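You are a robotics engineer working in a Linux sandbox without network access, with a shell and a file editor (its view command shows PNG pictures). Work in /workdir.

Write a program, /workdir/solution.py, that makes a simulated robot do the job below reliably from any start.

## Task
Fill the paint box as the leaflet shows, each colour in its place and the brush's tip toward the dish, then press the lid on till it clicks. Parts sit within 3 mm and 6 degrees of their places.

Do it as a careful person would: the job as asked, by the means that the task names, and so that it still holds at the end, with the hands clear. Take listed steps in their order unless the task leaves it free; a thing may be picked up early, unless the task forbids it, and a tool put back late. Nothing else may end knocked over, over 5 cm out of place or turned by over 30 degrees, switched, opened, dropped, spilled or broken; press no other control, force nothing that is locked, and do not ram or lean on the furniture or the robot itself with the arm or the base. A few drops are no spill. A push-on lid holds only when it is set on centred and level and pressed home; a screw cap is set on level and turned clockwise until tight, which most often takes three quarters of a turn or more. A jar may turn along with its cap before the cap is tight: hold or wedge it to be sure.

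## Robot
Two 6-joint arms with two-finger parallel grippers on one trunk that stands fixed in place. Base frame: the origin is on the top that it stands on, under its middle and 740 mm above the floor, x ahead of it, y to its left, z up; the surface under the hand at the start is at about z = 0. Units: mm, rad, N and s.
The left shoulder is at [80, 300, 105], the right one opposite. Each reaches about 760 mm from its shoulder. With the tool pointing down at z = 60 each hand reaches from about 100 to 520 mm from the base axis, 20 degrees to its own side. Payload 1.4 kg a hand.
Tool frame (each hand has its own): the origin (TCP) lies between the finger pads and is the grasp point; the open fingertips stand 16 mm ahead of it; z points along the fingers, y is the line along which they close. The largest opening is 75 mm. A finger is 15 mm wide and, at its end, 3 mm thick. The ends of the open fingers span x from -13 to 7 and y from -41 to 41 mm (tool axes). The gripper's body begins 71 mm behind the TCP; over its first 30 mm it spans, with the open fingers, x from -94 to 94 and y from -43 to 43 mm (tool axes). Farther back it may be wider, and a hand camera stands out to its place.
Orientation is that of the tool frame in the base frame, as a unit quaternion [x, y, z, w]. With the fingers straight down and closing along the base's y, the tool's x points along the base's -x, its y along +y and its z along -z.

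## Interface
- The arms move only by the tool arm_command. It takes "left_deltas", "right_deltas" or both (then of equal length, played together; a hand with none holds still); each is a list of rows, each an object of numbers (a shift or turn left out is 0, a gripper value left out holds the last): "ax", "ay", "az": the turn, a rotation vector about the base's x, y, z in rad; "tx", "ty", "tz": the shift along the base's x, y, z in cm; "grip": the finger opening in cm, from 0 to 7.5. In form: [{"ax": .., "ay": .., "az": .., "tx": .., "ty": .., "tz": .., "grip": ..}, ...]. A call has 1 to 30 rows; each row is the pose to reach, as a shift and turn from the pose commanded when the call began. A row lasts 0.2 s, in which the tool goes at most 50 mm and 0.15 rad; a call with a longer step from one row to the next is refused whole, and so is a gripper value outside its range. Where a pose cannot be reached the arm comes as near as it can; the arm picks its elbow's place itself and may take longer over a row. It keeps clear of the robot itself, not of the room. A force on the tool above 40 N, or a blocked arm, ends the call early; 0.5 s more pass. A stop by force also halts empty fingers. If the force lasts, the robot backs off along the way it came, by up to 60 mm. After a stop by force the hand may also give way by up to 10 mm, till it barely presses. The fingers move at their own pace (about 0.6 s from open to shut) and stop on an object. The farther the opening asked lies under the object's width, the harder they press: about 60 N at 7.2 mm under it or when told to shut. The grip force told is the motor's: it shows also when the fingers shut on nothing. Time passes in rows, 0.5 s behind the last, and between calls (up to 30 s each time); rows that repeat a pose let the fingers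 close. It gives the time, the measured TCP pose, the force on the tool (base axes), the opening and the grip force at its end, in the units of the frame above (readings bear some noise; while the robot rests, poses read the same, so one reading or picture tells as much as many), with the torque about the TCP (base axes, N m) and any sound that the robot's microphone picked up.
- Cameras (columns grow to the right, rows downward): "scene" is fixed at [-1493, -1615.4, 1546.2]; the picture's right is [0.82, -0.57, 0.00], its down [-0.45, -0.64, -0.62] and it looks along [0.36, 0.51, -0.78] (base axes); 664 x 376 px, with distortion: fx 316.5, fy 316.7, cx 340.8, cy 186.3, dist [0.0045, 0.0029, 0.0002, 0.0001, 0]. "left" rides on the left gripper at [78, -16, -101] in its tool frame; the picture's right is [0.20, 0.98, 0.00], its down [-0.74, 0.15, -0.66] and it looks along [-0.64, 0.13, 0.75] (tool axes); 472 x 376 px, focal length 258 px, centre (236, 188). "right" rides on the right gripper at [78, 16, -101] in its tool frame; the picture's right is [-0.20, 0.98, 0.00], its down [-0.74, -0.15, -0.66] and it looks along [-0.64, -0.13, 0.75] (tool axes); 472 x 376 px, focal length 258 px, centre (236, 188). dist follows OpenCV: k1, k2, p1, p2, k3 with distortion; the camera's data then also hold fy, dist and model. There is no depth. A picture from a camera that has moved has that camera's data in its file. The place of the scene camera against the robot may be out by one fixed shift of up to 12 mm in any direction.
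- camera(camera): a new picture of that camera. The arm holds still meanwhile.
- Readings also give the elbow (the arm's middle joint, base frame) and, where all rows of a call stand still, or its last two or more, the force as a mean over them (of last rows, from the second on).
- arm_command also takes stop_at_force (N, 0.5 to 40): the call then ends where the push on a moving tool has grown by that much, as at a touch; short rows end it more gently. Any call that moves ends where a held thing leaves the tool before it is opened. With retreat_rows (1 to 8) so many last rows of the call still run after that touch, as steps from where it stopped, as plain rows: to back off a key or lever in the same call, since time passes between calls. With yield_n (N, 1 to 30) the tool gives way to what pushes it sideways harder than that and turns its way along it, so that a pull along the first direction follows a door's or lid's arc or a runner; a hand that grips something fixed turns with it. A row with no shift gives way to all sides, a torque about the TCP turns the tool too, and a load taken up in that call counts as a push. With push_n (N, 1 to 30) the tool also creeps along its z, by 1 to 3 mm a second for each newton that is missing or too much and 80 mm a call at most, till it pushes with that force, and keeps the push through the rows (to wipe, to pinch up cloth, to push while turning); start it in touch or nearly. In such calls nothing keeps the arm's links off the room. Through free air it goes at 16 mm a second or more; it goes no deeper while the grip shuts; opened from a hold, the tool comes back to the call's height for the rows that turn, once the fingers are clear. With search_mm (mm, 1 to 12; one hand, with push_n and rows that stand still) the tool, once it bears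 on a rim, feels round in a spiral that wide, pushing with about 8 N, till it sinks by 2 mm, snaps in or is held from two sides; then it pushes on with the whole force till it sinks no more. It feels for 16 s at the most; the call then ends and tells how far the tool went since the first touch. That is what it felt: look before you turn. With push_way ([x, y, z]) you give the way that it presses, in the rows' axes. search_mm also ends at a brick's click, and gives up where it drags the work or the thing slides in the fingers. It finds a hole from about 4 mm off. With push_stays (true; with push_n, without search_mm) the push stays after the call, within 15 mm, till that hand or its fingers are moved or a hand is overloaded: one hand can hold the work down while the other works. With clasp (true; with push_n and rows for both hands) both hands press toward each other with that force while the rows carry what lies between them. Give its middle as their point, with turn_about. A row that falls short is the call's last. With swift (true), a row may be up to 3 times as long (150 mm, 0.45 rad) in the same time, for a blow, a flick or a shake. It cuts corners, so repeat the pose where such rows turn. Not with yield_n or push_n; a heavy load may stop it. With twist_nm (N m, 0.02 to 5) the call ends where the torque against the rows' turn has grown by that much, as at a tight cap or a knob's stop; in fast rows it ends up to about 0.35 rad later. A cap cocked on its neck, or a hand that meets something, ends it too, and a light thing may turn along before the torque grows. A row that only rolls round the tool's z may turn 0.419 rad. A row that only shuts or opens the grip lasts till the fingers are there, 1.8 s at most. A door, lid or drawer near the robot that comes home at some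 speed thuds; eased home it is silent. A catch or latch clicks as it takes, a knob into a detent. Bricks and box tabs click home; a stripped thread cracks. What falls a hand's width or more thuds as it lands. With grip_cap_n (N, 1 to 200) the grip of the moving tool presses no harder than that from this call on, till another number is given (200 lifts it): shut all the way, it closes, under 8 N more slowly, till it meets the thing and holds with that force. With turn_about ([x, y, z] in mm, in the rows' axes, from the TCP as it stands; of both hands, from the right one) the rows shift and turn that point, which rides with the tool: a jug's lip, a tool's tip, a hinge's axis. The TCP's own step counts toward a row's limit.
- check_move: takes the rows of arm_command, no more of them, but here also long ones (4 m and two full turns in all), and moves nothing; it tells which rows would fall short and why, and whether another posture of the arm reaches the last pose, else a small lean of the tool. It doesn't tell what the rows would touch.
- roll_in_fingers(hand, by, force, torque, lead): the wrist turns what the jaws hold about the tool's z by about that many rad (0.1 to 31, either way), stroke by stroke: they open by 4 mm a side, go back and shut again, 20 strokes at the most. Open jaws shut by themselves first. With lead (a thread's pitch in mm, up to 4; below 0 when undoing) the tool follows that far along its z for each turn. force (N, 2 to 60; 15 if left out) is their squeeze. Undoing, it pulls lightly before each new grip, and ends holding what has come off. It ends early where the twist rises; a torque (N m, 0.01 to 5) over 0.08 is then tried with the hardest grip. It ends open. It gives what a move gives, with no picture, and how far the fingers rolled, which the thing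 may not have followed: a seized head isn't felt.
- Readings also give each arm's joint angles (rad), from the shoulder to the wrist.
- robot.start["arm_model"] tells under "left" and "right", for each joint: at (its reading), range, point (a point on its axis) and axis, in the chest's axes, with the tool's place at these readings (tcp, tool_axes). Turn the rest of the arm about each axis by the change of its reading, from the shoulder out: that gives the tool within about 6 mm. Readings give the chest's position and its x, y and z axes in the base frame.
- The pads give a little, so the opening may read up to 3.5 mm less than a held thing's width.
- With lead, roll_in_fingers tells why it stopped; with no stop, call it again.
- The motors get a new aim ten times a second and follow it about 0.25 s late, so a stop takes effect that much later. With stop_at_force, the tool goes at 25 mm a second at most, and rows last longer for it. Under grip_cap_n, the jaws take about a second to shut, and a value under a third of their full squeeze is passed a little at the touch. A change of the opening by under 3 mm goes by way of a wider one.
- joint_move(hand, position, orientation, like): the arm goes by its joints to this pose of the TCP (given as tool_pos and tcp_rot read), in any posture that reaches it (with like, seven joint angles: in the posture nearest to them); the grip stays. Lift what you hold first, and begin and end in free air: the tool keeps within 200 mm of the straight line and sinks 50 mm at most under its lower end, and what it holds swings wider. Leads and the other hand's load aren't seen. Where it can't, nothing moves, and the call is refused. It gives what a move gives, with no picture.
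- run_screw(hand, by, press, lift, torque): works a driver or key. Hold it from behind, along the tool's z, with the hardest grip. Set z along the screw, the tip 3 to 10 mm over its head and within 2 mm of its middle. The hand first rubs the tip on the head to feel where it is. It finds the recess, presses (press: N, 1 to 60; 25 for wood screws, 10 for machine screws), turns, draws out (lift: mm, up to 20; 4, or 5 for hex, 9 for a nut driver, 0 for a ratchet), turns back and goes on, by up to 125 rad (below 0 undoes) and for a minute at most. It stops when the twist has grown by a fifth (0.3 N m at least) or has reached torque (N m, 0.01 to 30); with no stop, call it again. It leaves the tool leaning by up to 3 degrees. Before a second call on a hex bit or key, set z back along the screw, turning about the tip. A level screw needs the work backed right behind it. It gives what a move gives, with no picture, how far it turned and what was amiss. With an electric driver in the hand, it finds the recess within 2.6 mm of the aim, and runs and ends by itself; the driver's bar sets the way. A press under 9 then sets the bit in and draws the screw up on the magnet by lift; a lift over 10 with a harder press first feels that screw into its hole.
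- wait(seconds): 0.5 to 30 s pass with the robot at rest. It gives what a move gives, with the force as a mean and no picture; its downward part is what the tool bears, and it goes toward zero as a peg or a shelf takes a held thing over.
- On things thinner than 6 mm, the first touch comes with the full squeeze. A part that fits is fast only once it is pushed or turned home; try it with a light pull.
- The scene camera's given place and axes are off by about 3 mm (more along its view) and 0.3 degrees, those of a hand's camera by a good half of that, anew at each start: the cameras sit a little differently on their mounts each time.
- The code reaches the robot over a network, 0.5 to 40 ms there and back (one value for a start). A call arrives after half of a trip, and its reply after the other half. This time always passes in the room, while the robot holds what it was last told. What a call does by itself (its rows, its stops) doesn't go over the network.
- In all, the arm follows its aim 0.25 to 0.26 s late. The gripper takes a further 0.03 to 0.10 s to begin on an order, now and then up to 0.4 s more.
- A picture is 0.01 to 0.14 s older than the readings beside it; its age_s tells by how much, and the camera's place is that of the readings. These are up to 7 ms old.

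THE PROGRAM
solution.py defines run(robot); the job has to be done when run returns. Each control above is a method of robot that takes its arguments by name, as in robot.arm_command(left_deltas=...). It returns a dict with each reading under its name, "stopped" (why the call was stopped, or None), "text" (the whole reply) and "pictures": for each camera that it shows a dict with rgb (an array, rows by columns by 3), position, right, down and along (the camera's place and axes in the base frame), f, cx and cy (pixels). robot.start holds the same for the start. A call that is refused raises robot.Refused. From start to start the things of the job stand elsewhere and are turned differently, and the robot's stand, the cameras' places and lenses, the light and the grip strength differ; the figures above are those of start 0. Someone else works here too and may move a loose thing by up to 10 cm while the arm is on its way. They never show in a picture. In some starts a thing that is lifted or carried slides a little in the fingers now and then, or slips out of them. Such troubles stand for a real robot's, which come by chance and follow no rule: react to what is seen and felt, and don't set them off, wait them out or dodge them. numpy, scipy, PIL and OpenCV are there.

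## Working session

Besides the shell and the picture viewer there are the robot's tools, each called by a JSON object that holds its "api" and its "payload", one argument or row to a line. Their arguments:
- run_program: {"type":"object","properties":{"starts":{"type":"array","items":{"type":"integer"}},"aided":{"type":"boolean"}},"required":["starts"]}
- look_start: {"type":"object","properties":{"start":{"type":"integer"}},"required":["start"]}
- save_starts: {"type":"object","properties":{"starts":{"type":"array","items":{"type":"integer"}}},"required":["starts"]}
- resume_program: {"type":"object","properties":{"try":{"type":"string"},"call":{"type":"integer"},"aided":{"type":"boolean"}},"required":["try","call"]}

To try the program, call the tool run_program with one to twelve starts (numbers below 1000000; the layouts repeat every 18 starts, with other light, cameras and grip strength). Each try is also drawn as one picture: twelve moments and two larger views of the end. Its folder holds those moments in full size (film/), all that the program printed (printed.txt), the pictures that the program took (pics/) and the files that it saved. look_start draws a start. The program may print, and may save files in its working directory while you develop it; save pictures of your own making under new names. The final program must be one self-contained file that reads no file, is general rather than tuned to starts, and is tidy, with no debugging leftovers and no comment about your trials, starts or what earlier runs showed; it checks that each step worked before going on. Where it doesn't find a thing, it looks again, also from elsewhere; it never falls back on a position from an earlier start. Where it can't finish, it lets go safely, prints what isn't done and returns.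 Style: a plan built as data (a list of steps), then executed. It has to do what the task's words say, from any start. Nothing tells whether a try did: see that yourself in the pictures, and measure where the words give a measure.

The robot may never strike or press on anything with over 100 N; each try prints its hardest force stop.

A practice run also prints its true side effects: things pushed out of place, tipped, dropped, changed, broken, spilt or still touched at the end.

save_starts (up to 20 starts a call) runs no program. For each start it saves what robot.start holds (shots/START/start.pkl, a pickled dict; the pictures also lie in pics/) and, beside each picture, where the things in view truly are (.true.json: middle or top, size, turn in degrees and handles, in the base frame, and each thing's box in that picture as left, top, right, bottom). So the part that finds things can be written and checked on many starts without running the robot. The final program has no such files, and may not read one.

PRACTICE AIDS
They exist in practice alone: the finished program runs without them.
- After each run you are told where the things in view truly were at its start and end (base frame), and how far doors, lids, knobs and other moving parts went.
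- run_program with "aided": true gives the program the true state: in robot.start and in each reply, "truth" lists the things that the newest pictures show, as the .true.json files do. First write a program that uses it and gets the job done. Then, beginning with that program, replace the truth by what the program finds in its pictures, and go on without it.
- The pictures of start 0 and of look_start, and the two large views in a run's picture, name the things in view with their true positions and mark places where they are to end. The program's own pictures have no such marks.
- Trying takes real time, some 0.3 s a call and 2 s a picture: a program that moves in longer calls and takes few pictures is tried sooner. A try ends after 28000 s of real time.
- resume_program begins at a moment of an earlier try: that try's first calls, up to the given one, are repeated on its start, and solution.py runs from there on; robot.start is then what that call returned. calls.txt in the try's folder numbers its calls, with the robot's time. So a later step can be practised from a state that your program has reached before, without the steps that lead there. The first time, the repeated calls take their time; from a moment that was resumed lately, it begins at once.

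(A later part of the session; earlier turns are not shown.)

```bash
cd /workdir && cat src/e_world.py src/f_arm.py
```

```text
# ---------------------------------------------------------------- finding and following the things


class Thing(Frame):
    def __init__(self, belief, name, kind):
        super().__init__(belief, None, np.eye(4), np.ones(6))
        self.name, self.kind, self.known = name, kind, False

    @property
    def shaded(self):
        """Whether it lies in the shade of the fingers that hold it."""
        return bool(self.kind.held and self.parent and not isinstance(self.parent, Thing))

    @property
    def outline(self):
        return self.kind.held if self.shaded else self.kind.outline

    def play(self, by):
        """Shifts and turns that move its edges by about that much."""
        length, width, _ = self.kind.size
        return by * np.array([1, 1, 1, (self.kind is not BRUSH) / width, 1.5 / length, 1.5 / length])

    def within(self, other):
        return self is other or isinstance(self.parent, Thing) and self.parent.within(other)

    def hides(self, eye, points):
        """Which points lie in the thing or behind it, as seen from the eye."""
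        own = inverse(self.pose() @ SHEET if self.kind is LEAFLET else self.pose())
        x, y, z = self.kind.size
        low, high = ((-215, -5, -30), (215, 305, 0)) if self.kind is LEAFLET else ((-x / 2, -y / 2, 0), (x / 2, y / 2, z))
        eye, points = carry(own, eye), carry(own, points)
        a, b = ((np.add(side, margin) - points) / (eye - points + 1e-9) for side, margin in ((low, -0.7), (high, 0.7)))
        return np.maximum(np.minimum(a, b).max(-1), 0) < np.minimum(np.maximum(a, b).min(-1), 1)

    def distance(self, points):
        """How far the points lie outside the thing, as seen from above; below 0 inside it."""
        return off_block(carry(inverse(self.pose()), points)[..., :2], np.divide(self.kind.size[:2], 2))


class World:
    """All things of the job, and how pictures correct what is believed of them."""

    def __init__(self, belief):
        kinds = {"leaflet": LEAFLET, "lid": LID, "box": BOX, "rail": RAIL, "one tray": TRAY, "other tray": TRAY,
                 "brush": BRUSH, **dict.fromkeys(PAINTS, PAN), "dish": DISH, "rest": REST}
        self.belief = belief
        self.things = {name: Thing(belief, name, kind) for name, kind in kinds.items()}

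    def others(self, *but):
        return [thing for thing in self.things.values() if thing.known and thing not in but]

    def beneath(self, thing):
        """What the fingers may come close to when they take the thing."""
        kinds = (BOX, RAIL) if thing.pose()[2, 3] > 5 else ()
        return [other for other in self.others() if other.kind in kinds or (thing.kind, other.kind) == (BRUSH, REST)]

    def under(self, thing, place):
        """What the thing would lie on at that place."""
        return [other for other in self.others() if other.kind in (TRAY, LID, BOX, RAIL) and other.distance(place) < 0
                and not other.within(thing) and other.pose()[2, 3] < 15 and thing.kind not in (TRAY, LEAFLET)]

    def floor(self, thing, place):
        tops = [4.0 if other.kind is TRAY else other.pose()[2, 3] + other.kind.size[2] for other in self.under(thing, place)]
        return max(tops, default=0.0)

    def lay(self, thing, x, y, yaw, askew):
        """Takes the thing to lie loose at about that place. The brush may lie on its rest."""
        length, width, _ = thing.kind.size
        z, doubt = self.floor(thing, (x, y, 0)), (0.15, 0.002, 0.002)
        if askew or z > 4:
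            doubt = (4.0, 4 / width, 4 / length)
        if thing.kind is BRUSH:
            z, doubt = max(z, 7.0), (4.0, 0.002, doubt[2])
        thing.assume(None, flat(x, y, z, yaw), (3, 3, *doubt, min(0.02 + 3 / length, 0.1)))

    def visible(self, view, thing, T):
        """Which points of the thing's outline would show with it at T in the camera's frame."""
        outline, eye = thing.outline, inverse(T)[:3, 3]
        seen, camera = carry(T @ outline.facing(eye), outline.points), view.hand.camera.pose()
        visible = (unit(eye - outline.points) * outline.shows).sum(1) > (0.25 if thing.shaded else 0.05)
        visible |= ~outline.shows.any(1)
        visible &= view.shows(view.pixels(seen), not thing.shaded) & (seen[:, 2] > 20) & (norm(seen) < 520)
        for other in self.others(thing) if visible.any() else []:
            visible[visible] = ~other.hides(camera[:3, 3], carry(camera, seen[visible]))
        return visible

    def match(self, view, thing):
        """The fit of the thing near where it is believed to be, or None if too little of it can show."""
        expected, rows = thing.seen_from(view.hand.camera)
        outline, visible = thing.outline, self.visible(view, thing, expected)
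        if visible.sum() < 24:
            return None
        doubt = 4 * rows @ self.belief.P @ rows.T + np.diag([0.3, 0.3, 0.3, 0.003, 0.003, 0.003]) ** 2
        points, _, ways = view.trace(outline, expected, visible)
        slopes = view.slopes(points, expected, ways)
        reach = 1.5 * np.sqrt(np.percentile((slopes @ doubt * slopes).sum(1), 90))
        starts = [expected]
        if reach > 2:
            starts.append(view.align(outline, expected, visible, int(min(reach + 1, 24)), min(doubt[5, 5] ** 0.5, 0.12)))
        fits = []
        for T in starts:
            visible = self.visible(view, thing, T)
            if visible.sum() >= 24:
                fits.append(view.fit(outline, T, visible, expected, doubt, (3, 2, 1.5, 1.5)))
        return max(fits, key=lambda fit: fit.share)

    @staticmethod
    def evidence(view, frame, fit, blur):
        """A fit as rows and misses for the filter."""
        T, rows = frame.seen_from(view.hand.camera)
        sight = unit(inverse(T)[:3, 3])
        floor = block_diag(blur[0] ** 2 * np.eye(3) + blur[1] ** 2 * np.outer(sight, sight),
                           np.diag([3 * blur[2], 3 * blur[2], blur[2] / 2]) ** 2)
        covariance = np.linalg.inv(fit.information + 1e-6 * np.eye(6))
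        whiten = np.linalg.inv(np.linalg.cholesky((covariance + covariance.T) / 2 + floor))
        return whiten @ rows, whiten @ (offset(T, fit.T) + covariance @ fit.pull)

    def paint_of(self, view, T):
        """The paint of a pan at T in the camera's frame."""
        pixels = view.pixels(carry(T, patch(4, 5, PAN.size[2], 3)))
        return list(PAINTS)[nearest(np.median(view.sample(view.tint, pixels[None])[0], 0), PAINTS)]

    def convinces(self, view, thing, fit):
        return (fit.share > 0.6 and self.belief.surprise(*self.evidence(view, thing, fit, thing.kind.blur)) < 60
                and (thing.kind is not PAN or thing.shaded or self.paint_of(view, fit.T) == thing.name))

    def follow(self, view, thing):
        """Corrects the belief by the thing's outline. True if it is seen, False if missed, None if out of view."""
        fit = thing.kind.outline and self.match(view, thing)
        if fit is None:
            return None
        if not self.convinces(view, thing, fit):
            return False
        self.belief.absorb(lambda: self.evidence(view, thing, fit, thing.kind.blur))
        return True

    def sight_fingers(self, view):
        """Corrects the camera's place on the hand by the outline of the fingers."""
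        hand, outline = view.hand, fingers(view.gap)
        expected = inverse(hand.camera.T)
        doubt = np.diag([3, 3, 3, 0.003, 0.003, 0.003]) ** 2
        fit = view.fit(outline, expected, slice(None), expected, doubt, (12, 8, 5, 3, 2, 1.5))
        if fit.share > 0.6:
            self.belief.absorb(lambda: self.evidence(view, hand.tool, fit, (0.2, 0.5, 0.01)))

    def calibrate(self, views):
        """A first estimate of the arms' errors: a pan seen in several pictures lies at one place."""
        sightings = {paint: [] for paint in PAINTS if paint != "grey"}
        for view in views:
            view.hand.place(*view.joints)
            for paint, seen in sightings.items():
                seen += [(view, pixel, view.ground(pixel, PAN.size[2])) for pixel in view.blobs(paint)]
        agreed = []
        for paint, seen in sightings.items():
            group = max(([b for b in seen if norm(b[2] - a[2]) < 50] for a in seen), key=len, default=[])
            if len(group) > 1:
                self.things[paint].assume(None, flat(*group[0][2][:2]), (100, 100, 1.5, 0, 0, 0))
                agreed += [(self.things[paint], view, pixel) for view, pixel, _ in group]
        widths = iter((60, 30, 15, 8, 5, 4, 4))

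        def measure():
            width, all_rows, all_misses = next(widths), [], []
            for pan, view, pixel in agreed:
                view.hand.linkage.place(*view.joints)
                T, rows = pan.seen_from(view.hand.camera)
                top = np.array([Z * PAN.size[2]] * 2)
                miss = pixel - view.pixels(carry(T, top[0]))
                weight = 0.4 / (1 + (norm(miss) / width) ** 2)
                all_rows.append(weight * view.slopes(top, T, np.eye(2)) @ rows)
                all_misses.append(weight * miss)
            return np.vstack(all_rows), np.concatenate(all_misses)

        if agreed:
            self.belief.absorb(measure, rounds=7)
            self.belief.P *= 2

    def pan_places(self, pan, views, askew):
        """Places (x, y, yaw) at which a patch of the pan's paint has a pan's outline."""
        tilt = 0.3 if askew else 0.01
        places, doubt = [], np.diag([3, 3, 3, tilt, tilt, 0.3]) ** 2
        for view in views:
            view.hand.place(*view.joints)
            for pixel in view.blobs(pan.name):
                z = self.floor(pan, view.ground(pixel, PAN.size[2]))
                x, y, _ = view.ground(pixel, z + PAN.size[2])
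                camera, fits = view.hand.camera.pose(), []
                for yaw in np.arange(6) * np.pi / 6:
                    T = inverse(camera) @ flat(x, y, z, yaw)
                    visible = self.visible(view, pan, T)
                    if visible.sum() >= 24:
                        fits.append(view.fit(PAN.outline, T, visible, T, doubt, (2.5, 2, 1.5)))
                best = max(fits, key=lambda fit: fit.share, default=None)
                if best and best.share > 0.7:
                    places.append((best.share, *(camera @ best.T)[:2, 3], yaw_of(camera @ best.T)))
        distinct = []
        for _, *place in sorted(places, reverse=True):
            if all(norm(np.subtract(place, other)[:2]) > 8 or abs(wrap(place[2] - other[2], np.pi)) > 0.4 for other in distinct):
                distinct.append(place)
        return distinct

    def mark_places(self, thing, views, cell=3.0):
        """Places (x, y, yaw) at which the pictures, laid flat, have the colours of the thing's marks."""
        colour, having, lacking = thing.kind.marks
        points = np.r_[having, lacking]
        weights = np.r_[np.ones(len(having)) / len(having), -np.ones(len(lacking)) / len(lacking)]
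        cells = np.dstack(np.meshgrid(*(np.arange(*ends, cell) for ends in AREA.T), 0, indexing="ij"))
        maps = {}
        for z in set(points[:, 2]):
            total, count = 0, 1e-3
            for view in views:
                view.hand.place(*view.joints)
                seen = carry(inverse(view.hand.camera.pose()), cells + Z * z)
                weight = view.overlooks(cells + Z * z) * (300 / np.maximum(norm(seen), 300)) ** 6
                total += weight * (2 * view.sample(view.colour_map(colour), view.pixels(seen)) - 1)
                count += weight
            maps[z] = (total / count).astype(np.float32)
        half = int(norm(points[:, :2]).max() / cell) + 1
        yaws = np.arange(0, thing.kind.period, 2 / half)
        merits = np.zeros((len(yaws), *cells.shape[:2]), np.float32)
        for (i, yaw), z in itertools.product(enumerate(yaws), maps):
            stencil, level = np.zeros((2 * half + 1,) * 2, np.float32), points[:, 2] == z
            at = (carry(flat(0, 0, 0, yaw), points[level])[:, :2] / cell).round().astype(int) + half
            np.add.at(stencil, tuple(at.T), weights[level])
            merits[i] += cv2.filter2D(maps[z], -1, stencil, borderType=cv2.BORDER_CONSTANT)
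        best, places = merits.max(0), []
        for other in self.others():
            if not other.within(thing):
                best[other.distance(cells) < 0] *= 0 if other.kind in (thing.kind, LEAFLET) else 0.7
        while best.max() > 0.35 and len(places) < (8 if thing.kind is DISH else 4):
            i, j = np.unravel_index(best.argmax(), best.shape)
            x, y, yaw = *cells[i, j, :2], yaws[merits[:, i, j].argmax()]
            places += [(x, y, yaw + turn) for turn in ((0, np.pi) if thing.kind is BOX else (0,))]
            best[off_block(carry(inverse(flat(x, y, 0, yaw)), cells), np.divide(thing.kind.size, 2)) < 8] = 0
        return places

    def merit(self, thing, place, views, askew):
        """How well these pictures bear out that the thing lies at that place, with all that is in it."""
        self.lay(thing, *place, askew)
        family = [other for other in self.things.values() if other.within(thing)]
        beyond_ends = carry(thing.pose(), np.outer((1, -1), X) * 0.6 * thing.kind.size[0])
        fits, plain, pinned = [], False, False
        for view in views:
            view.hand.place(*view.joints)
            seen = {other: fit for other in family if (fit := self.match(view, other)) and self.convinces(view, other, fit)}
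            fits += seen.values()
            plain |= sum(fit.extent for fit in seen.values() if fit.share > 0.72) > 0.5
            if any(other.kind is PAN for other in family):
                pinned |= any(other.kind is PAN for other in seen)
            else:
                pinned |= bool(seen) and view.overlooks(beyond_ends).any()
        on_something = thing.T[2, 3] > 7.5
        return plain * pinned * sum((fit.share - 0.6) * fit.extent for fit in fits) / (4 if on_something else 1)

    def discover(self, thing, views, askew=False):
        """Searches these pictures all over for the thing. If it is not in them, the belief stays."""
        before = thing.parent, thing.T, self.belief.P.copy()
        places = self.pan_places(thing, views, askew) if thing.kind is PAN else self.mark_places(thing, views)
        merits = [self.merit(thing, place, views, askew) if thing.kind.outline else 1 for place in places]
        if max(merits, default=0) <= 0:
            thing.parent, thing.T, self.belief.P = before
            return False
        self.lay(thing, *places[np.argmax(merits)], askew)
        thing.known = True
        for view in views:
            view.hand.place(*view.joints)
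            for other in self.others():
                if other.within(thing):
                    self.follow(view, other)
        return True
# ---------------------------------------------------------------- moving an arm

TIP = pose(Z * 14.5)  # the end of the fingers in the tool frame


class Setback(Exception):
    """A try did not work out."""


class Defeat(Exception):
    """The job cannot be finished."""


def drawn_in(q):
    """A posture high over the table that faces the same way."""
    return np.r_[np.clip(q[0], -2, 1.0), -0.1, 1.8, 1.35, 1.57, q[5]]


class Arm(Hand):
    """Moves are planned in joint readings. Friction keeps each joint behind its command, so the command leads."""

    def __init__(self, robot, belief, side):
        super().__init__(belief, robot.start, side)
        self.robot, self.command, self.reply = robot, self.chain.zero, robot.start
        self.grasp, self.clicked = None, False
        self.friction = 1e-3 * np.array([[8, 19, 17, 13, 11, 12], [5, 14, 16, 12, 12, 12]])  # backward, forward
        self.stuck = np.zeros(6)

    @property
    def q(self):
        return self.linkage.q

    @property
    def bearing(self):
        """The force with which the tool bears on what is under it."""
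        return self.reply[self.side + "_wrist_force"][2]

    def joints_for(self, T, near=None, margin=0.03):
        """The readings at which the tool truly is at T, or None."""
        if near is None:
            wrist = carry(T, (-45, 0, -165)) - self.chain.points[0]
            turn = np.arctan2(wrist[1], wrist[0])
            roll = wrap(yaw_of(T[:3, :3] @ DOWN) - turn)
            if abs(roll) > 2.4 or norm(wrist) > 620:
                return None
            near = np.array([-self.sign * turn, 0.2, 1.7, 1.2, 1.57, self.sign * roll])
        true = q = self.chain.solve(T @ inverse(self.tool.T), near, -0.2)
        if true is None:
            return None
        for _ in range(2):
            q = true - self.linkage.causes(q, np.sign(q - self.q)) @ self.linkage.errors
        return q if (q > self.chain.low + margin).all() and (q < self.chain.high - margin).all() else None

    def tool_at(self, q):
        """About where the tool truly is at these readings."""
        return self.chain.reach(q + self.linkage.mix @ self.linkage.errors)[0]

    def would_see(self, q, points):
        """From 0 to 1: how well the camera would show each point in that posture."""
        x, y, z = (seen := carry(inverse(self.tool_at(q) @ self.camera.T), points)).T
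        shown, camera = (abs(x) < 0.8 * z) & (y > -0.62 * z) & (y < 0.5 * abs(x) - 0.15 * z), self.camera.pose()
        if self.load:
            shown &= ~self.load.hides(camera[:3, 3], carry(camera, seen))
        return shown * np.clip((500 - norm(seen)) / 200, 0, 1)

    def distance(self, q, points):
        """The least distance of these points from the arm's stand, shoulder and upper arm in that posture."""
        base, shoulder, elbow = self.chain.links(q)[2][:3]
        return min(off_line(points, base * (1, 1, 0), base).min() - 40, norm(points - shoulder).min() - 50,
                   off_line(points, shoulder, elbow).min() - 42)

    def reached(self, q):
        if q is None:
            raise Setback(f"the {self.side} arm does not reach there")
        return q

    def rows(self, commands):
        origin, turn, rows = self.chain.reach(self.command)[0], 0 * Z, []
        for q in commands:
            T = self.chain.reach(q)[0]
            short = rotvec(T[:3, :3] @ origin[:3, :3].T)
            turn = min(short, short - 2 * np.pi * unit(short), key=lambda vector: norm(vector - turn))
            rows.append(dict(zip(("tx", "ty", "tz", "ax", "ay", "az"), np.r_[(T - origin)[:3, 3] / 10, turn].tolist())))
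        return rows

    def hindrance(self, postures):
        """What the robot has against going through these postures; empty if nothing."""
        rows = self.rows(np.clip(postures, self.chain.low + 0.002, self.chain.high - 0.002))
        try:
            return self.robot.check_move(**{self.side + "_deltas": rows})["text"].partition("fall short")[2]
        except self.robot.Refused as refusal:
            return str(refusal)

    def can_work(self, *postures):
        """Whether the arm can come down through these postures, once the other arm is out of the way."""
        if any(q is None for q in postures):
            return False
        leeway = np.array([0, 0.015, 0.012, 0.008, 0, 0])
        hindrance = self.hindrance([*np.linspace(drawn_in(self.q), drawn_in(postures[0]), 6), *postures, postures[-1] + leeway])
        return not hindrance or "other arm" in hindrance

    def play(self, commands, opening=None):
        """Sends joint commands as rows. False if the robot cut the call short."""
        commands = np.clip(commands, self.chain.low + 0.002, self.chain.high - 0.002)
        for i in range(0, len(commands), 30):
            rows = self.rows(commands[i:i + 30])
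            if opening is not None and i == 0:
                rows[0]["grip"] = float(np.clip(opening, 0, 75)) / 10
            try:
                self.reply = self.robot.arm_command(**{self.side + "_deltas": rows})
            except self.robot.Refused:
                return False
            self.read(self.reply)
            self.clicked |= any(sound in self.reply["text"].partition("heard")[2] for sound in ("snap", "click"))
            if self.reply["stopped"] or any(words in self.reply["text"] for words in ("out of reach", "now the measured")):
                self.hold_here()
                return False
            self.command = commands[i:i + 30][-1]
        return True

    def hold_here(self):
        """Makes the present posture the commanded one, from which the next rows count."""
        T, self.command = self.chain.reach(self.q)[0], self.q
        if "now the measured" not in self.reply["text"]:
            with suppress(self.robot.Refused):
                self.robot.joint_move(hand=self.side, position=T[:3, 3].tolist(), like=np.insert(self.q, 2, 0).tolist(),
                                      orientation=Rotation.from_matrix(T[:3, :3]).as_quat().tolist())

    def grip(self, opening):
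        self.play([self.command] * 3, opening)

    def lead(self, q, way):
        """How far the command has to lie ahead of joints that go that way (each from -1 to 1)."""
        lead = np.where(way > 0, self.friction[1], self.friction[0])
        lead[1] += 0.016 * (norm(self.chain.reach(q)[0][:2, 3] - self.chain.points[0, :2]) - 260) / 300
        return lead * way

    def move(self, postures, opening=None, pace=40.0, rest=2):
        """Goes through these postures, pace mm a row at most."""
        commands, q = [self.command], self.q
        for goal in postures:
            way = np.clip((goal - q) / 0.003, -1, 1)
            path = [self.chain.reach(between)[0] for between in np.linspace(q, goal, 5)]
            steps = np.array([offset(a, b) for a, b in zip(path, path[1:])])
            count = int(4 * max(norm(steps[:, :3]).max() / min(pace, 30), norm(steps[:, 3:]).max() / 0.12)) + 1
            commands += [between + self.lead(between, way) for between in np.linspace(q, goal, count + 1)]
            q = goal
        if not self.play(commands[1:] + commands[-1:] * rest, opening):
            raise Setback(f"the {self.side} arm was stopped on its way")

    def nudge(self, change):
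        """Moves joints by a little, and learns their friction from where they end."""
        before, way = self.q, np.sign(change)
        goal = before + change + (way - self.linkage.play) * Linkage.PLAY * abs(way) * (1, 0, 0, 1, 1, 1)
        self.stuck *= np.sign(self.stuck) == way
        lead = self.lead(goal, way)
        command = np.where(way, goal + lead + self.stuck, self.idle())
        if not self.play([(self.command + command) / 2] + [command] * 3):
            raise Setback(f"the {self.side} arm was stopped on its way")
        moved = (self.q - before) * way > np.minimum(0.0015, abs(goal - before) / 2)
        self.stuck = np.where(moved, 0, np.clip(self.stuck + 0.002 * way, -0.012, 0.012))
        learnt = self.friction + 0.4 * moved * np.clip((command - self.q - lead) * way, -0.004, 0.004) * [way < 0, way > 0]
        self.friction = np.clip(learnt, 0.003, 0.03)

    def glide(self, T, opening=None, pace=15.0, rest=2):
        """Takes the tool straight to T."""
        start, postures = self.tool.pose(), [self.q]
        step = offset(start, T)
        for share in np.linspace(0, 1, int(norm(step[:3]) / 30) + 2)[1:]:
            postures.append(self.reached(self.joints_for(nudged(start, step * share), postures[-1], 0)))
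        self.move(postures[1:], opening, pace, rest)

    def miss(self, point, goal):
        """From a frame on the tool to its goal: the shift and turn, and how each joint acts on them, in base axes."""
        now = self.tool.pose() @ point
        axes = block_diag(now[:3, :3], now[:3, :3])
        return axes @ offset(now, goal), axes @ adjoint(inverse(self.tool.T @ point)) @ self.linkage.steps

    def aim(self, point, goal):
        """The change of the shoulder and the wrist that takes a frame on the tool to its goal, and its effects."""
        miss, steps = self.miss(point, goal)
        change = np.zeros(6)
        change[[1, 3, 4, 5]] = np.linalg.solve(steps[np.ix_([0, 1, 2, 5], [1, 3, 4, 5])], miss[[0, 1, 2, 5]])
        return change, steps

    def trim(self, point, goal, above=0.0, across=0.5, height=1.0, turn=0.01):
        """Brings a frame on the tool to where the shoulder alone would lower it by above onto its goal.

        The wrist does the fine work, since the big joints move in jerks.
        """
        for _ in range(12):
            change, steps = self.aim(point, goal)
            change[1] += above / steps[2, 1]
            matters = (norm(steps[:2].T) * abs(change) > across) | (abs(steps[5] * change) > turn)
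            matters[1] = abs(steps[2, 1] * change[1]) > height
            if not matters.any():
                break
            self.nudge(np.clip(change, -0.05, 0.05) * matters)

    def lower(self, depth):
        """Goes down by the shoulder alone, which keeps the aim: that far, or till the tool bears on something."""
        down = np.eye(6)[1] / -self.miss(TIP, np.eye(4))[1][2, 1]
        before, free = self.q, self.bearing
        start = np.where(down, self.q + self.lead(self.q, np.sign(down * depth)), self.idle())
        commands = np.linspace(start, start + down * depth, 5)
        for _ in range(3):
            went = self.play([*commands, commands[-1]])
            left = depth - (self.q - before)[1] / down[1]
            if not went or left < 1 or self.bearing - free > 4:
                break
            commands = [self.command + down * min(left, 3)] * 2

    def press(self, force):
        """Presses straight down, ever harder, till there is a click or that force is reached; then eases off."""
        T, commands = self.chain.reach(self.command)[0], [self.command]
        for depth in range(8, 70, 4):
            commands.append(self.reached(self.chain.solve(pose(-Z * depth) @ T, commands[-1])))
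            if not self.play(commands[-1:] * 4):
                return
            if self.clicked or self.bearing > force:
                break
        self.play(np.linspace(commands[-1], commands[0], 6))

    def idle(self):
        """A command under which no joint moves."""
        return self.q + np.clip(self.command - self.q, -self.friction[0] / 2, self.friction[1] / 2)
```

```bash
cd /workdir && cat src/g_planner.py
```

```text
# ---------------------------------------------------------------- choosing grasps and ways

PARK = np.array([-0.6, -0.3, 2.0, 1.4, 1.57, 0.0])  # the posture of the arm that is not at work
HOVER = 45.0  # how high over a grasp the hand arrives
DETOUR = 3.0  # the cost of setting a thing down to take it anew
POST = 62.0  # the radius of the trunk's foot
GUARD = 37, 102, 71  # the half sides of the block round an arm's stand out of which the robot keeps the hands

# Where the fingertips go on each kind (along it, and how high), and how far they open to let go.
HOLDS = {RAIL: (0, 4.4, 10), PAN: (0, 5.9, 10), DISH: (0, 5.9, 7), BRUSH: (-14, 2.0, 4.5), LID: (0, 7.0, 16),
         BOX: (0, 2.0, 14)}
SMALL = PAN, DISH
LEANS = (0, 7, -7, 15, -15, 25, -25, 35, -35, 45)  # degrees about the line along which the fingers close


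@dataclass(eq=False)
class Grasp:
    T: np.ndarray  # the tool in the thing's frame
    width: float  # between the shut fingers
    span: float  # between the open fingers
    cost: float
    exact: bool  # good enough to set the thing into its place


@dataclass
class Carriage:
    arm: Arm
    grasp: Grasp
    opening: float
    stops: list  # the poses of the thing at which it is taken and left
    cost: float


def raised(T, height):
    return pose(Z * height) @ T


@cache
def grasps(kind):
    """Grasps from above. A small thing in a tight spot can also be taken off its middle, or askew."""
    middle, height, _ = HOLDS[kind]
    small, found = kind in SMALL, []
    shifts = {0: 0, **({5: 1.6, -5: 1.6, 9: 3, -9: 3} if small else {35: 2.5, -35: 2.5} if kind is not BRUSH else {})}
    manners = [(shift, lean, 0, 0) for shift in shifts for lean in LEANS]
    manners += [(0, lean, roll, twist) for lean in LEANS[5:] for roll in (0, 12, -12, 22, -22) for twist in (0, 20, -20)
                if small and (roll or twist)]
    for (shift, lean, roll, twist), quarter in itertools.product(manners, range(0, 4, 1 if small else 2)):
        length, width = kind.size[quarter % 2], kind.size[1 - quarter % 2]
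        cost = shifts[shift] + abs(lean) / 10 + (roll / 12) ** 2 + abs(twist) / 12
        exact = abs(lean) <= 25 if kind is LID else abs(lean) <= 15 and not shift and not (kind is PAN and quarter % 2)
        lean, roll, twist = np.radians((lean, roll, twist))
        z = height + 3 * abs(lean) + width / 5 * abs(roll)
        T = flat(middle, 0, z, quarter * np.pi / 2 + twist) @ pose(X * shift, rot(X * roll) @ rot(-Y * lean) @ DOWN)
        found.append(Grasp(T @ inverse(TIP), width, width + 0.8 * length * abs(twist) + 6 * abs(roll), cost, exact))
    return found


@cache
def hand_points(sign, gap):
    """Points on the fingers, and on the rest of the left (1) or right (-1) hand, in the tool frame."""
    levels = ((14.5, -7, 3), (9, -11, 3.8), (3, -15, 4.6), (-5, -20, 5.8), (-15, -27, 7))  # z, back edge, thickness
    finger = np.vstack([grid(np.linspace(back, 7, 8), (0, thick), [z]) for z, back, thick in levels]) + Y * gap / 2
    slides = grid((-60, -25, 4), (-gap / 2 - 23, 0, gap / 2 + 23), (-50, -75))
    camera = grid((58, 93), (-32, -19, -6), (-100, -121)) * (1, sign, 1)
    return np.r_[finger, finger * (1, -1, 1)], np.r_[slides, grid((-94, -45), (-45, 0, 45), (-71, -130, -200)), camera]


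class Planner:
    def __init__(self, world, arms):
        self.world, self.arms, self.failures = world, arms, Counter()

    def room(self, points, *ignored):
        """The least distance of these points from the things and from the trunk's foot."""
        gaps = [np.maximum(norm(points[:, :2]) - POST, points[:, 2] - 40)]
        for thing in self.world.others(*ignored):
            if thing.kind is LEAFLET:
                x, y, z = carry(inverse(thing.pose() @ SHEET), points).T
                gaps.append(np.max([abs(x) - 210, y - 305, z], 0) - 5)
            else:
                beside = abs(thing.distance(points) + 2) - 2 if thing.kind is TRAY else thing.distance(points)
                gaps.append(np.maximum(beside, points[:, 2] - thing.pose()[2, 3] - thing.kind.size[2]))
        return np.min(gaps)

    def clearance(self, arm, T, gap, *ignored):
        """How much room the hand has among the things with the tool at T. Its body is to keep 12 mm more."""
        fingertips, body = (carry(T, points) for points in hand_points(arm.sign, round(gap)))
        return min(self.room(fingertips, *ignored), self.room(body, *ignored) - 12, body[:, 2].min() - 12)

    def elbow_room(self, arm, q, gap):
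        """How much room the hand has from the arms, both truly and as the robot's own guard reckons it."""
        points = np.vstack(hand_points(arm.sign, round(gap)))
        reckoned, true = carry(arm.chain.links(q)[0], points), carry(arm.tool_at(q), points)
        return min(min(off_block(reckoned - other.chain.points[0] * (1, 1, 0), GUARD).min(),
                       other.distance(q if other is arm else PARK, np.r_[reckoned, true])) for other in self.arms)

    def strain(self, arm, T, gap):
        """How near the arm is to its limits at T and on the way down to it."""
        low = arm.joints_for(T, margin=0.1)
        high = None if low is None else arm.joints_for(raised(T, 12), low, 0.04)
        room = -np.inf if high is None else self.elbow_room(arm, high, gap)
        if room < -3:
            return np.inf
        spare = np.minimum(low - arm.chain.low, arm.chain.high - low).min()
        return 12 * max(0.25 - spare, 0) + 3 * max(0.8 - low[2], 0) + max(30 - room, 0) ** 2 / 70

    def hover(self, arm, T, height=HOVER):
        """The joints over the tool pose T, or None. Far out the hand has to lean for that, close in to back away."""
        tip = (T @ TIP)[:3, 3]
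        out = unit((tip - arm.chain.points[0]) * (1, 1, 0))
        for shift in np.linspace(0, max(height - 9, 0), 5):
            tools = (pose(tip + Z * height + out * shift, rot(np.cross(out, Z) * lean) @ T[:3, :3]) @ inverse(TIP)
                     for lean in np.arange(0, 0.8, 0.05))
            q = next((q for q in map(arm.joints_for, tools) if q is not None), None)
            if q is None or norm(tip - arm.chain.points[0]) > 300 or self.elbow_room(arm, q, 45) > 18:
                break
        return q

    def opening(self, arm, thing, grasp):
        """The cost and the width of the opening with which the fingers best pass between the thing and its neighbours."""
        def risk(room):
            return 6 * np.exp(-max(room, 0) / 1.3) + 2 * max(-room, 0)

        T, ignored = thing.pose() @ grasp.T, [thing, *self.world.beneath(thing)]
        return min((risk(spare / 2) + risk(self.clearance(arm, T, grasp.span + spare, *ignored)), grasp.span + spare)
                   for spare in (16, 12, 9, 7, 5))

    def pickups(self, thing, limit):
        """The ways to take hold of the thing."""
        for arm, grasp in itertools.product(self.arms, grasps(thing.kind)):
            strain = self.strain(arm, thing.pose() @ grasp.T, grasp.span + 14) if grasp.cost < limit else np.inf
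            if strain < np.inf:
                risk, opening = self.opening(arm, thing, grasp)
                cost = grasp.cost + strain + risk + self.failures[thing, arm, grasp] * (1 + strain / 2)
                yield Carriage(arm, grasp, opening, [thing.pose()], cost)

    def onward(self, thing, carriages, targets):
        """These carriages, each continued to each of the targets that it reaches."""
        flush = [other for other in self.world.others() if other.within(thing) or other.kind in (BOX, RAIL)]
        for carriage, target in itertools.product(carriages, targets):
            T, gap = target @ carriage.grasp.T, carriage.grasp.width + 6
            strain = self.strain(carriage.arm, T, gap)
            if strain < np.inf:
                cost = carriage.cost + 1.5 * strain + max(2 - self.clearance(carriage.arm, T, gap, *flush), 0)
                yield replace(carriage, stops=carriage.stops + [target], cost=cost)

    def cheapest(self, carriages, limit=30.0):
        """The cheapest of the carriages in which the arm keeps clear of the robot."""
        for carriage in sorted(carriages, key=lambda carriage: carriage.cost):
            arm, tools = carriage.arm, [stop @ carriage.grasp.T for stop in carriage.stops]
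            if carriage.cost < limit and all(arm.can_work(self.hover(arm, T), arm.joints_for(T)) for T in tools):
                return carriage
        return None

    def endings(self, thing, targets):
        """The ways to set the thing onto one of the targets."""
        holds = [Carriage(arm, grasp, 0, [], grasp.cost) for arm in self.arms for grasp in grasps(thing.kind) if grasp.exact]
        return list(self.onward(thing, holds, targets))

    def fetch(self, thing, targets):
        """A carriage to one of the targets, or only a pickup where the thing is better taken anew from elsewhere."""
        for limit in (1.55, 30.0):
            pickups = list(self.pickups(thing, limit))
            if first := self.cheapest(pickups, limit):
                break
        last = self.cheapest(self.endings(thing, targets))
        if not first or not last:
            raise Setback(f"no arm reaches the {thing.name}" + ("'s place" if first else ""))
        level = tilt_of(thing.pose()) < 0.1 and (thing.kind not in SMALL or thing.pose()[2, 3] < 6.5)
        exact = [pickup for pickup in pickups if pickup.grasp.exact and level]
        return self.cheapest(self.onward(thing, exact, targets), first.cost + last.cost + DETOUR) or first

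    def slide(self, box, home, thing, targets):
        """A carriage that leaves the box near its home and makes the targets in it much easier to reach, or None."""
        def effort(T):
            ending = self.cheapest(self.endings(thing, [T @ inverse(box.pose()) @ target for target in targets]))
            return ending.cost if ending else 30.0

        def free(T):
            points = carry(T, ring(*np.divide(BOX.size[:2], 2), 0, 10))
            stands = min(off_block(points - arm.chain.points[0] * (1, 1, 0), GUARD).min() for arm in self.arms)
            return min(stands, self.room(points, *(other for other in self.world.others() if other.within(box)))) > 4

        now = effort(box.pose())
        if now < 2 * DETOUR:
            return None
        places = [home @ flat(far * np.cos(way), far * np.sin(way), 0, yaw)
                  for far, way, yaw in grid((18, 34), np.arange(8) * np.pi / 4, (0, 0.15, -0.15))]
        efforts = sorted(((effort(T), T) for T in filter(free, places)), key=lambda pair: pair[0])
        better = [T for cost, T in efforts[:3] if cost < now - DETOUR]
        return self.cheapest(self.onward(box, list(self.pickups(box, 30.0)), better))

    def free_spots(self, thing, bases):
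        """Poses on the bare table, the nearest to easy reach from these arm bases first."""
        spots = grid(np.arange(100, 480, 10), np.arange(-300, 560, 10), [0], np.arange(12) * np.pi / 6)
        x, y = np.array(thing.kind.size[:2]) / 2
        turned = np.array([carry(flat(0, 0, 0, yaw), patch(x, y, 0, 15)) for yaw in spots[:12, 3]])
        points = spots[:, None, :3] + np.tile(turned, (len(spots) // 12, 1, 1))
        room = np.min([other.distance(points).min(1) for other in self.world.others(thing)], 0)
        room = np.minimum(room, norm(spots[:, :2]) - 130)
        cost = np.maximum(30 - room, 0) * 4 + np.where(room < 12, np.inf, 0)
        cost += np.max([abs(norm(spots[:, :2] - base[:2]) - 280) for base in bases], 0)
        cost += norm(spots[:, :2] - thing.pose()[:2, 3]) / 8
        for _ in range(5):
            if cost.min() < np.inf:
                here = norm(spots[:, :2] - spots[cost.argmin(), :2])
                yield [flat(*spot) for spot in spots[(here == 0) & (cost < np.inf)]]
                cost[here < 50] = np.inf

    def relay(self, thing, held, targets):
        """A pose on the bare table that the held thing can be left at, to be brought to one of the targets from there."""
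        ends = sorted(self.endings(thing, targets), key=lambda end: end.cost)
        last = self.cheapest(ends) or held
        ends = [end for end in ends if end.arm is last.arm and end.cost >= last.cost][:4] or [held]
        found = []
        for spots in self.free_spots(thing, [held.arm.chain.points[0], last.arm.chain.points[0]]):
            for carriage in self.onward(thing, [held], spots):
                spot = carriage.stops[0]
                carriage.cost += min(end.cost + self.strain(end.arm, spot @ end.grasp.T, end.grasp.width + 14) for end in ends)
                found.append(replace(carriage, cost=carriage.cost + len(found) / 100))
        best = self.cheapest(found)
        if not best:
            raise Setback(f"there is no free spot for the {thing.name}")
        return best.stops[0]

    def above(self, arm, T, yaws, height):
        """The easiest posture with the fingertips that high over T and the hand turned by one of these yaws."""
        tools = [flat(*T[:3, 3], yaw_of(T) + yaw) @ pose(axes=DOWN) @ inverse(TIP) for yaw in yaws]
        postures = [q for q in (self.hover(arm, tool, height) for tool in tools) if q is not None]
        return next((q for q in sorted(postures, key=lambda q: abs(q[5])) if arm.can_work(q)), None)

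    def room_at(self, arm, q):
        """How much room the hand and its load have in that posture, when passing over the table."""
        T = arm.tool_at(q)
        least = min(self.clearance(arm, T, arm.gap, arm.load), (T @ TIP)[2, 3] - 28, self.elbow_room(arm, q, arm.gap) - 4)
        if not arm.load:
            return least
        x, y, z = arm.load.kind.size
        underside = carry(T @ arm.load.T, ring(x / 2, y / 2, 0, 25))
        return min(least, self.room(underside, arm.load), underside[:, 2].min() - 15,
                   *(other.distance(q if other is arm else PARK, underside + Z * z) - 8 for other in self.arms))

    def way(self, arm, goal):
        """Postures that lead to the goal, clear of the robot and with the most room for the hand and its load."""
        def backed_off(q):
            T = arm.tool_at(q)
            out = unit((T[:3, 3] - arm.chain.points[0]) * (1, 1, 0))
            behind = arm.joints_for(pose(70 * out + 15 * Z) @ T, q)
            return q if behind is None else behind

        def postures(way):
            return [q for a, b in zip([arm.q] + way, way) for q in np.linspace(a, b, int(abs(b - a).max() / 0.12) + 3)[1:]]

        here, there = drawn_in(arm.q), drawn_in(goal)
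        ahead = [np.r_[0, here[1:]], np.r_[0, there[1:]]]
        middles = [[], [(here + there) / 2], [here, there], [here, *ahead, there]]
        ways = [[*middle, goal] for middle in middles] + [[backed_off(arm.q), *middle, backed_off(goal), goal] for middle in middles]
        enough, merits = min(self.room_at(arm, arm.q) - 1, self.room_at(arm, goal) - 1, 10), []
        for way in ways:
            passed = postures(way)
            room = min(self.room_at(arm, q) for q in passed) - 1000 * bool(arm.hindrance(passed[::len(passed) // 30 + 1]))
            if room > enough:
                return way
            merits.append(room - len(merits) / 2)
        return ways[np.argmax(merits)]
```

```bash
cd /workdir && cat src/h_job.py src/i_plan.py
```

```text
# ---------------------------------------------------------------- the skills

# Postures from which a hand camera looks down on the table, and more of them for what these do not show.
LOOKOUTS = [(turn, -0.1, 1.9, 1.25, 0.7, 1.8) for turn in (-1.3, -0.85, -0.4, 0.05, 0.5)] \
    + [(turn, -0.5, 2.1, 1.45, 0.7, 1.3) for turn in (0.0, -0.8)] \
    + [(turn, -0.1, 1.9, 1.3, 2.44, -1.5) for turn in (0.6, -0.1)]
MORE_LOOKOUTS = [(turn, -0.35, 1.95, 1.5, 1.57, roll) for turn in (-1.5, -0.9, -0.3, 0.3, 0.9) for roll in (-2, 0, 2)] \
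    + [(turn, 0.2, 1.5, 1.5, 1.57, 0) for turn in (-1.2, -0.6, 0, 0.6, 1.1)]
TRIES = 12
DITHERS = 0, 0.8, -0.8, 0  # shifts of the aim along the line of sight, in which the eye is least sure


class Worker:
    def __init__(self, robot):
        belief = Belief()
        self.robot, self.world = robot, World(belief)
        self.arms = [Arm(robot, belief, side) for side in ("left", "right")]
        self.planner = Planner(self.world, self.arms)
        self.things, self.box, self.done = self.world.things, self.world.things["box"], []
        self.home = None  # where the box was found
        self.allowances = defaultdict(lambda: 0 * Z)  # corrections of the aim, from where a part came to lie

    # ---- getting about

    def travel(self, arm, goal, opening=None):
        """Takes the arm to a posture in free air, with the other arm out of the way."""
        for other in self.arms:
            if other is not arm and abs(other.q - PARK).max() > 0.15:
                other.move(self.planner.way(other, PARK), rest=0)
        arm.move(self.planner.way(arm, np.array(arm.reached(goal))), opening)

    def rise(self, arm):
        """Lifts the hand straight up, clear of all that lies on the table."""
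        T = arm.tool.pose()
        missing = HOVER + 7 - (T @ TIP)[2, 3]
        if missing > 8:
            arm.move([arm.reached(self.planner.hover(arm, T, height)) for height in np.linspace(0, missing, 4)[1:]], pace=8)

    # ---- looking

    def snap(self, arm):
        return View(self.robot.camera(camera=arm.side)["pictures"][arm.side], arm)

    def look(self, arm):
        """Takes a picture and corrects the belief by it. Gives the things that it shows where they were believed."""
        view = self.snap(arm)
        seen = {thing: self.world.follow(view, thing) for thing in self.world.others()}
        if seen.get(arm.load) is False:
            arm.load.loosen((2, 0.2, 1.5, 0.005, 0.08, 0.005))  # it may have slid in the fingers
            seen[arm.load] = self.world.follow(view, arm.load)
        return [thing for thing in seen if seen[thing]]

    def confirm(self, arm, thing):
        """Looks, and makes sure that the thing, or something in it, is where it was."""
        if not any(seen.within(thing) for seen in self.look(arm)):
            thing.known = False
            raise Setback(f"the {thing.name} is not where it was")

    def survey(self):
        for arm in self.arms:
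            self.world.sight_fingers(View(self.robot.start["pictures"][arm.side], arm))
        views = []
        for arm in self.arms[::-1]:
            for lookout in LOOKOUTS:
                self.travel(arm, lookout, 0 if arm.gap > 5 else None)
                views.append(self.snap(arm))
            self.world.sight_fingers(views[-len(LOOKOUTS)])
        now = [(arm.q, arm.linkage.play) for arm in self.arms]
        self.world.calibrate(views)
        for thing in self.things.values():
            if thing.kind is not REST:
                self.world.discover(thing, views)
        for arm, joints in zip(self.arms, now):
            arm.place(*joints)
        brush, rest = self.things["brush"], self.things["rest"]
        rest.T, rest.known = flat(*carry(brush.T, -22 * X)[:2], 0, yaw_of(brush.T)), brush.known
        self.home = self.box.pose()

    def search(self, thing):
        """Looks for a thing from one lookout after another, first around the place where it last was."""
        cells = grid(*(np.arange(*ends, 20) for ends in AREA.T), [10])
        chances = np.exp(-(norm(cells - thing.pose()[:3, 3]) / 90) ** 2) * thing.pose()[:2, 3].any() + 1e-3
        lookouts = [(arm, q, arm.would_see(q, cells)) for arm in self.arms for q in np.array(LOOKOUTS + MORE_LOOKOUTS)
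                    if self.planner.room_at(arm, q) > 5]
        for _ in range(min(len(lookouts), 24)):
            arm, q, sight = lookouts.pop(np.argmax([chances @ sight for _, _, sight in lookouts]))
            if arm.can_work(q):
                self.travel(arm, q, 0 if arm.gap > 5 and not arm.load else None)
                view = self.snap(arm)
                for other in self.world.others():
                    if not other.within(thing):
                        self.world.follow(view, other)
                if any(self.world.discover(thing, [view], askew) for askew in (False, True)):
                    self.home = thing.pose() if thing is self.box else self.home
                    return
                chances *= 1 - 0.7 * sight
        raise Defeat(f"the {thing.name} is nowhere to be seen")

    # ---- taking and leaving

    def seize(self, thing, carriage):
        arm, grasp = carriage.arm, carriage.grasp

        def over(height):
            return arm.reached(self.planner.hover(arm, thing.pose() @ grasp.T, height))

        self.planner.failures[thing, arm, grasp] += 1
        self.travel(arm, over(HOVER), carriage.opening)
        self.confirm(arm, thing)
        risk, opening = self.planner.opening(arm, thing, grasp)
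        if risk + self.planner.strain(arm, thing.pose() @ grasp.T, opening) > 1.3 * carriage.cost + 2:
            raise Setback(f"there is too little room beside the {thing.name}")
        arm.move([over(18)], opening if abs(opening - arm.gap) > 1 else None, pace=15)
        self.confirm(arm, thing)
        arm.move([over(9), over(0.5)], pace=6)
        arm.trim(TIP, thing.pose() @ grasp.T @ TIP, across=0.8, height=0.7)
        self.look(arm)
        arm.grip(grasp.width - 6)
        if not grasp.width - 4.5 < arm.gap < grasp.span + 1.5:
            arm.grip(max(opening, arm.gap + 5))
            thing.known = False
            raise Setback(f"the {thing.name} is not between the fingers")
        self.planner.failures.clear()
        self.take_over(arm, thing, grasp)

    @staticmethod
    def take_over(arm, thing, grasp):
        """The shut fingers centre the thing and turn its sides flat to them."""
        thing.attach(arm.tool)
        squared = np.array([0, 1, 0, 1, 0, 1] if abs(grasp.T[1, 1]) > 0.7 else [1, 0, 0, 0, 1, 1])
        thing.T = nudged(inverse(grasp.T), offset(inverse(grasp.T), thing.T) * (1 - squared))
        thing.loosen((0.3, 0.3, 0.2, 0.01, 0.01, 0.01), keep=1 - squared)
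        arm.load, arm.grasp = thing, grasp

    def release(self, arm):
        thing = arm.load
        arm.play([arm.idle()] * 2)
        thing.attach(None)
        arm.grip(max(arm.gap, arm.grasp.width) + HOLDS[thing.kind][2])
        arm.load = arm.grasp = None
        self.rise(arm)

    def leave(self, arm):
        """Lets go of a load that stands on the table."""
        thing = arm.load
        self.release(arm)
        self.world.lay(thing, *thing.T[:2, 3], yaw_of(thing.T), askew=False)
        self.confirm(arm, thing)

    def set_aside(self, arm, targets):
        """Leaves the load on the bare table, where it is easy to bring to one of the targets from."""
        thing = arm.load
        spot = self.planner.relay(thing, Carriage(arm, arm.grasp, 0, [], 0), targets)
        self.travel(arm, self.planner.hover(arm, spot @ arm.grasp.T))
        self.look(arm)
        arm.glide(raised(spot @ arm.grasp.T, 3), pace=10)
        arm.lower(5)
        self.leave(arm)

    def make_reachable(self, step):
        """Slides the box a little if the part's place in it is hard to reach."""
        carriage = self.planner.slide(self.box, self.home, self.things[step.part], step.seats(self.things))
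        if carriage:
            self.seize(self.box, carriage)
            try:
                carriage.arm.glide(raised(carriage.stops[1] @ inverse(self.box.T), 1), pace=4)
            finally:
                self.leave(carriage.arm)

    def recover(self):
        """After a setback: notes what has left the fingers, and lifts the hands."""
        for arm in self.arms:
            arm.play([arm.idle()] * 3)
            if arm.load and arm.gap < arm.grasp.width - 4.5:
                arm.load.attach(None)
                arm.load.known, arm.load, arm.grasp = False, None, None
            with suppress(Setback):
                self.rise(arm)

    # ---- fitting a part

    def lift_of(self, step):
        """How far the part's highest corner stands over its seat, or infinity if the part is elsewhere."""
        part = self.things[step.part]
        corners = ring(*np.divide(part.kind.size[:2], 2), 0, np.inf)
        for seat in step.seats(self.things):
            shifts = carry(inverse(seat) @ part.pose(), corners) - corners
            if part.known and norm(shifts[:, :2]).max() < 2.5:
                return shifts[:, 2].max()
        return np.inf

    def line_up(self, arm, rim):
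        """Brings the load to just over the pose rim(), by eye."""
        part, turn = arm.load, 0.3 / arm.load.kind.size[0]
        for _ in range(3):
            arm.trim(part.T, rim(), above=3.4, across=0.22, height=0.8, turn=turn)
            self.look(arm)
            change, steps = arm.aim(part.T, rim())
            miss = steps[:, 3:] @ change[3:]
            if norm(miss[:2]) < 0.35 and abs(miss[5]) < 1.5 * turn:
                break

    def approach(self, arm, over):
        """Brings the load close over its place, which over(height) gives, and sights the box on the way."""
        def posture(height, aside=0):
            return self.planner.hover(arm, over(0) @ inverse(arm.load.T) @ pose(Y * aside * arm.sign), height)

        def room(aside):
            return -np.inf if posture(28, aside) is None else min(self.planner.room_at(arm, posture(28, aside)), 5)

        covering = arm.load.kind is LID  # it hides what is under it, so the box is sighted from beside
        aside = max((55, -70, 40, -55), key=room) if covering else 0
        self.travel(arm, posture(HOVER, aside))
        self.confirm(arm, self.box)
        arm.move([arm.reached(posture(28 if covering else 20, aside))], pace=15)
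        self.confirm(arm, self.box)
        if covering:
            arm.move([arm.reached(posture(28))], pace=10)
        arm.glide(over(9) @ inverse(arm.load.T), pace=5)

    def insert(self, arm, step, target):
        """Lowers the load into its place. A small part that lands on the rim is lifted and aimed anew."""
        part, holder = arm.load, self.things[step.holder]
        seat, heights = inverse(holder.pose()) @ target, []

        def over(height):
            return holder.pose() @ pose(Z * height + self.allowances[step]) @ seat

        def height():
            return (inverse(over(0)) @ part.pose())[2, 3]

        self.approach(arm, over)
        for dither in DITHERS if part.kind in SMALL else DITHERS[:1]:
            if heights:
                arm.lower(height() - step.depth - 2)
            shift = pose(dither * arm.tool.pose()[:3, 0] * (1, 1, 0))
            self.line_up(arm, lambda: shift @ over(step.depth - 1.2))
            arm.lower(height() + 1.5)
            arm.tool.loosen((0.2, 0.2, 0.1, 0.001, 0.001, 0.002))
            self.box.loosen((0.4, 0.4, 0, 0, 0, 0.003))
            part.loosen((0.1, 0.1, 0.1, 0.005, 0.01, 0.005))
            self.look(arm)
            heights.append(height())
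            if heights[-1] < max(1.3, min(max(heights), step.depth) - 2):
                return
        if heights[-1] > step.depth + 1:
            arm.grasp = replace(arm.grasp, exact=part.kind is LID)
            raise Setback(f"the {part.name} does not go into its place")

    def inspect(self, arm, step):
        """Looks at a part from where the hand is and from the side. If it lies in its seat, it is the holder's."""
        part, holder = self.things[step.part], self.things[step.holder]
        part.assume(holder, flat(*step.seat), part.play(1.5))
        self.look(arm)
        side = self.planner.above(arm, part.pose(), (np.pi / 2, -np.pi / 2), 60)
        if side is not None:
            self.travel(arm, side)
        part.known = part in self.look(arm)
        if self.lift_of(step) > 2.2:
            downhill = part.T[:3, 2] * part.kind.size + step.seat - part.T[:3, 3]
            self.allowances[step] = self.allowances[step] / 2 + 0.6 * unit(downhill * (1, 1, 0))
            part.attach(None)
            raise Setback(f"the {part.name} does not lie flat in its place")
        part.assume(holder, flat(*part.T[:2, 3], step.seat[2], yaw_of(part.T)), part.play(0.3))

    def over_box(self, T, yaws, height):
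        """Takes a hand, shut, to that height over a pose on the box."""
        for arm in sorted(self.arms, key=lambda arm: abs(norm(T[:2, 3] - arm.chain.points[0, :2]) - 260)):
            posture = self.planner.above(arm, T, yaws, height)
            if posture is not None:
                self.travel(arm, posture, 0)
                self.confirm(arm, self.box)
                return arm
        raise Setback("no arm reaches over the box")

    def bring(self, step):
        """Gets the part into a hand that can set it into its place. Gives that arm and the pose to set it to."""
        part = self.things[step.part]
        for _ in range(4):
            if arm := next((arm for arm in self.arms if arm.load), None):
                holds = [Carriage(arm, arm.grasp, 0, [], 0)] * (arm.grasp.exact and arm.load is part)
                if carriage := self.planner.cheapest(self.planner.onward(part, holds, step.seats(self.things)), 2 * DETOUR):
                    return arm, carriage.stops[0]
            else:
                self.make_reachable(step)
                carriage = self.planner.fetch(part, step.seats(self.things))
                arm = carriage.arm
                self.seize(part, carriage)
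                self.rise(arm)
                if len(carriage.stops) > 1:
                    return arm, carriage.stops[1]
            self.set_aside(arm, step.seats(self.things))
        raise Setback(f"no hand gets a good hold of the {part.name}")

    # ---- the plan's skills: each is one try, which ends in a Setback unless its result is seen or heard

    def put_in(self, step):
        part, rail = self.things[step.part], self.things["rail"]
        if not part.parent and self.lift_of(step) < 1.5:
            arm = self.over_box(part.pose(), (0, np.pi), HOVER)
        else:
            arm, target = self.bring(step)
            self.insert(arm, step, target)
            self.release(arm)
            self.box.loosen((2, 2, 0, 0, 0, 0.02))
            rail.loosen(rail.play(0.2))
        self.inspect(arm, step)

    def review(self, step):
        """Makes sure that what was put in is still in place. What is not, is to be done again."""
        arm = self.over_box(self.things[step.part].pose(), (np.pi / 2, -np.pi / 2), 80)
        seen = self.look(arm)
        for earlier in [earlier for earlier in self.done if self.things[earlier.part] not in seen]:
            self.done.remove(earlier)
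            self.inspect(arm, earlier)
            self.done.append(earlier)

    def press_home(self, step):
        lid = self.things[step.part]
        arm = self.over_box(lid.pose(), np.arange(4) * np.pi / 2, HOVER + 10)
        arm.glide(raised(arm.tool.pose(), lid.pose()[2, 3] + LID.size[2] + 2 - (arm.tool.pose() @ TIP)[2, 3]), pace=6)
        arm.press(33)
        self.box.loosen((2, 2, 0, 0, 0, 0.02))
        self.rise(arm)
        if not arm.clicked:
            raise Setback("the lid has not clicked")

    # ---- working through a plan

    def carry_out(self, plan):
        self.survey()
        setbacks = Counter()
        while step := next((step for step in plan if step not in self.done), None):
            try:
                for thing in (self.box, self.things[step.part]):
                    if not thing.known:
                        self.search(thing)
                step.skill(self, step)
                self.done.append(step)
            except Setback as setback:
                setbacks[step] += 1
                if setbacks[step] == TRIES:
                    raise Defeat(setback) from setback
                self.recover()

    def withdraw(self):
        """Sets down what is still held and takes the hands away."""
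        self.recover()
        for arm in sorted(self.arms, key=lambda arm: not arm.load):
            with suppress(Setback):
                if arm.load:
                    self.set_aside(arm, [])
            with suppress(Setback):
                self.travel(arm, PARK)
# ---------------------------------------------------------------- the plan


@dataclass(frozen=True)
class Step:
    skill: callable
    part: str
    holder: str = None
    seat: tuple = None  # where the part ends, in the holder's frame
    depth: float = None  # how far it sinks into the holder

    def seats(self, things):
        """The poses in which the part is in its place."""
        turns = np.arange(0, 6, things[self.part].kind.period)
        return [things[self.holder].pose() @ flat(*self.seat, turn) for turn in turns]


# As the leaflet shows them, from the far end of the rail to the end by the dish.
ORDER = "yellow", "orange", "red", "pink", "purple", "blue", "teal", "green", "brown", "black"

PLAN = [
    Step(Worker.put_in, "rail", "box", (-17.55, 7.5, 6.8), 4.0),
    *(Step(Worker.put_in, paint, "rail", (x, 0, 3.0), 5.0) for paint, x in zip(ORDER, SLOTS)),
    Step(Worker.put_in, "brush", "box", (-29.0, -15.4, 6.6), 4.2),
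    Step(Worker.put_in, "dish", "box", (98.85, 0, 6.6), 4.2),
    Step(Worker.review, "box"),
    Step(Worker.put_in, "lid", "box", (0, 0, 7.0), 4.0),
    Step(Worker.press_home, "lid"),
]


def run(robot):
    worker = Worker(robot)
    try:
        worker.carry_out(PLAN)
    except (Defeat, Setback) as reason:
        left = [f"{step.skill.__name__.replace('_', ' ')} {step.part}" for step in PLAN if step not in worker.done]
        print(f"Stopped, as {reason}. Not done: {', '.join(left)}.")
    else:
        print("The paint box is filled and its lid has clicked shut.")
    finally:
        worker.withdraw()
```

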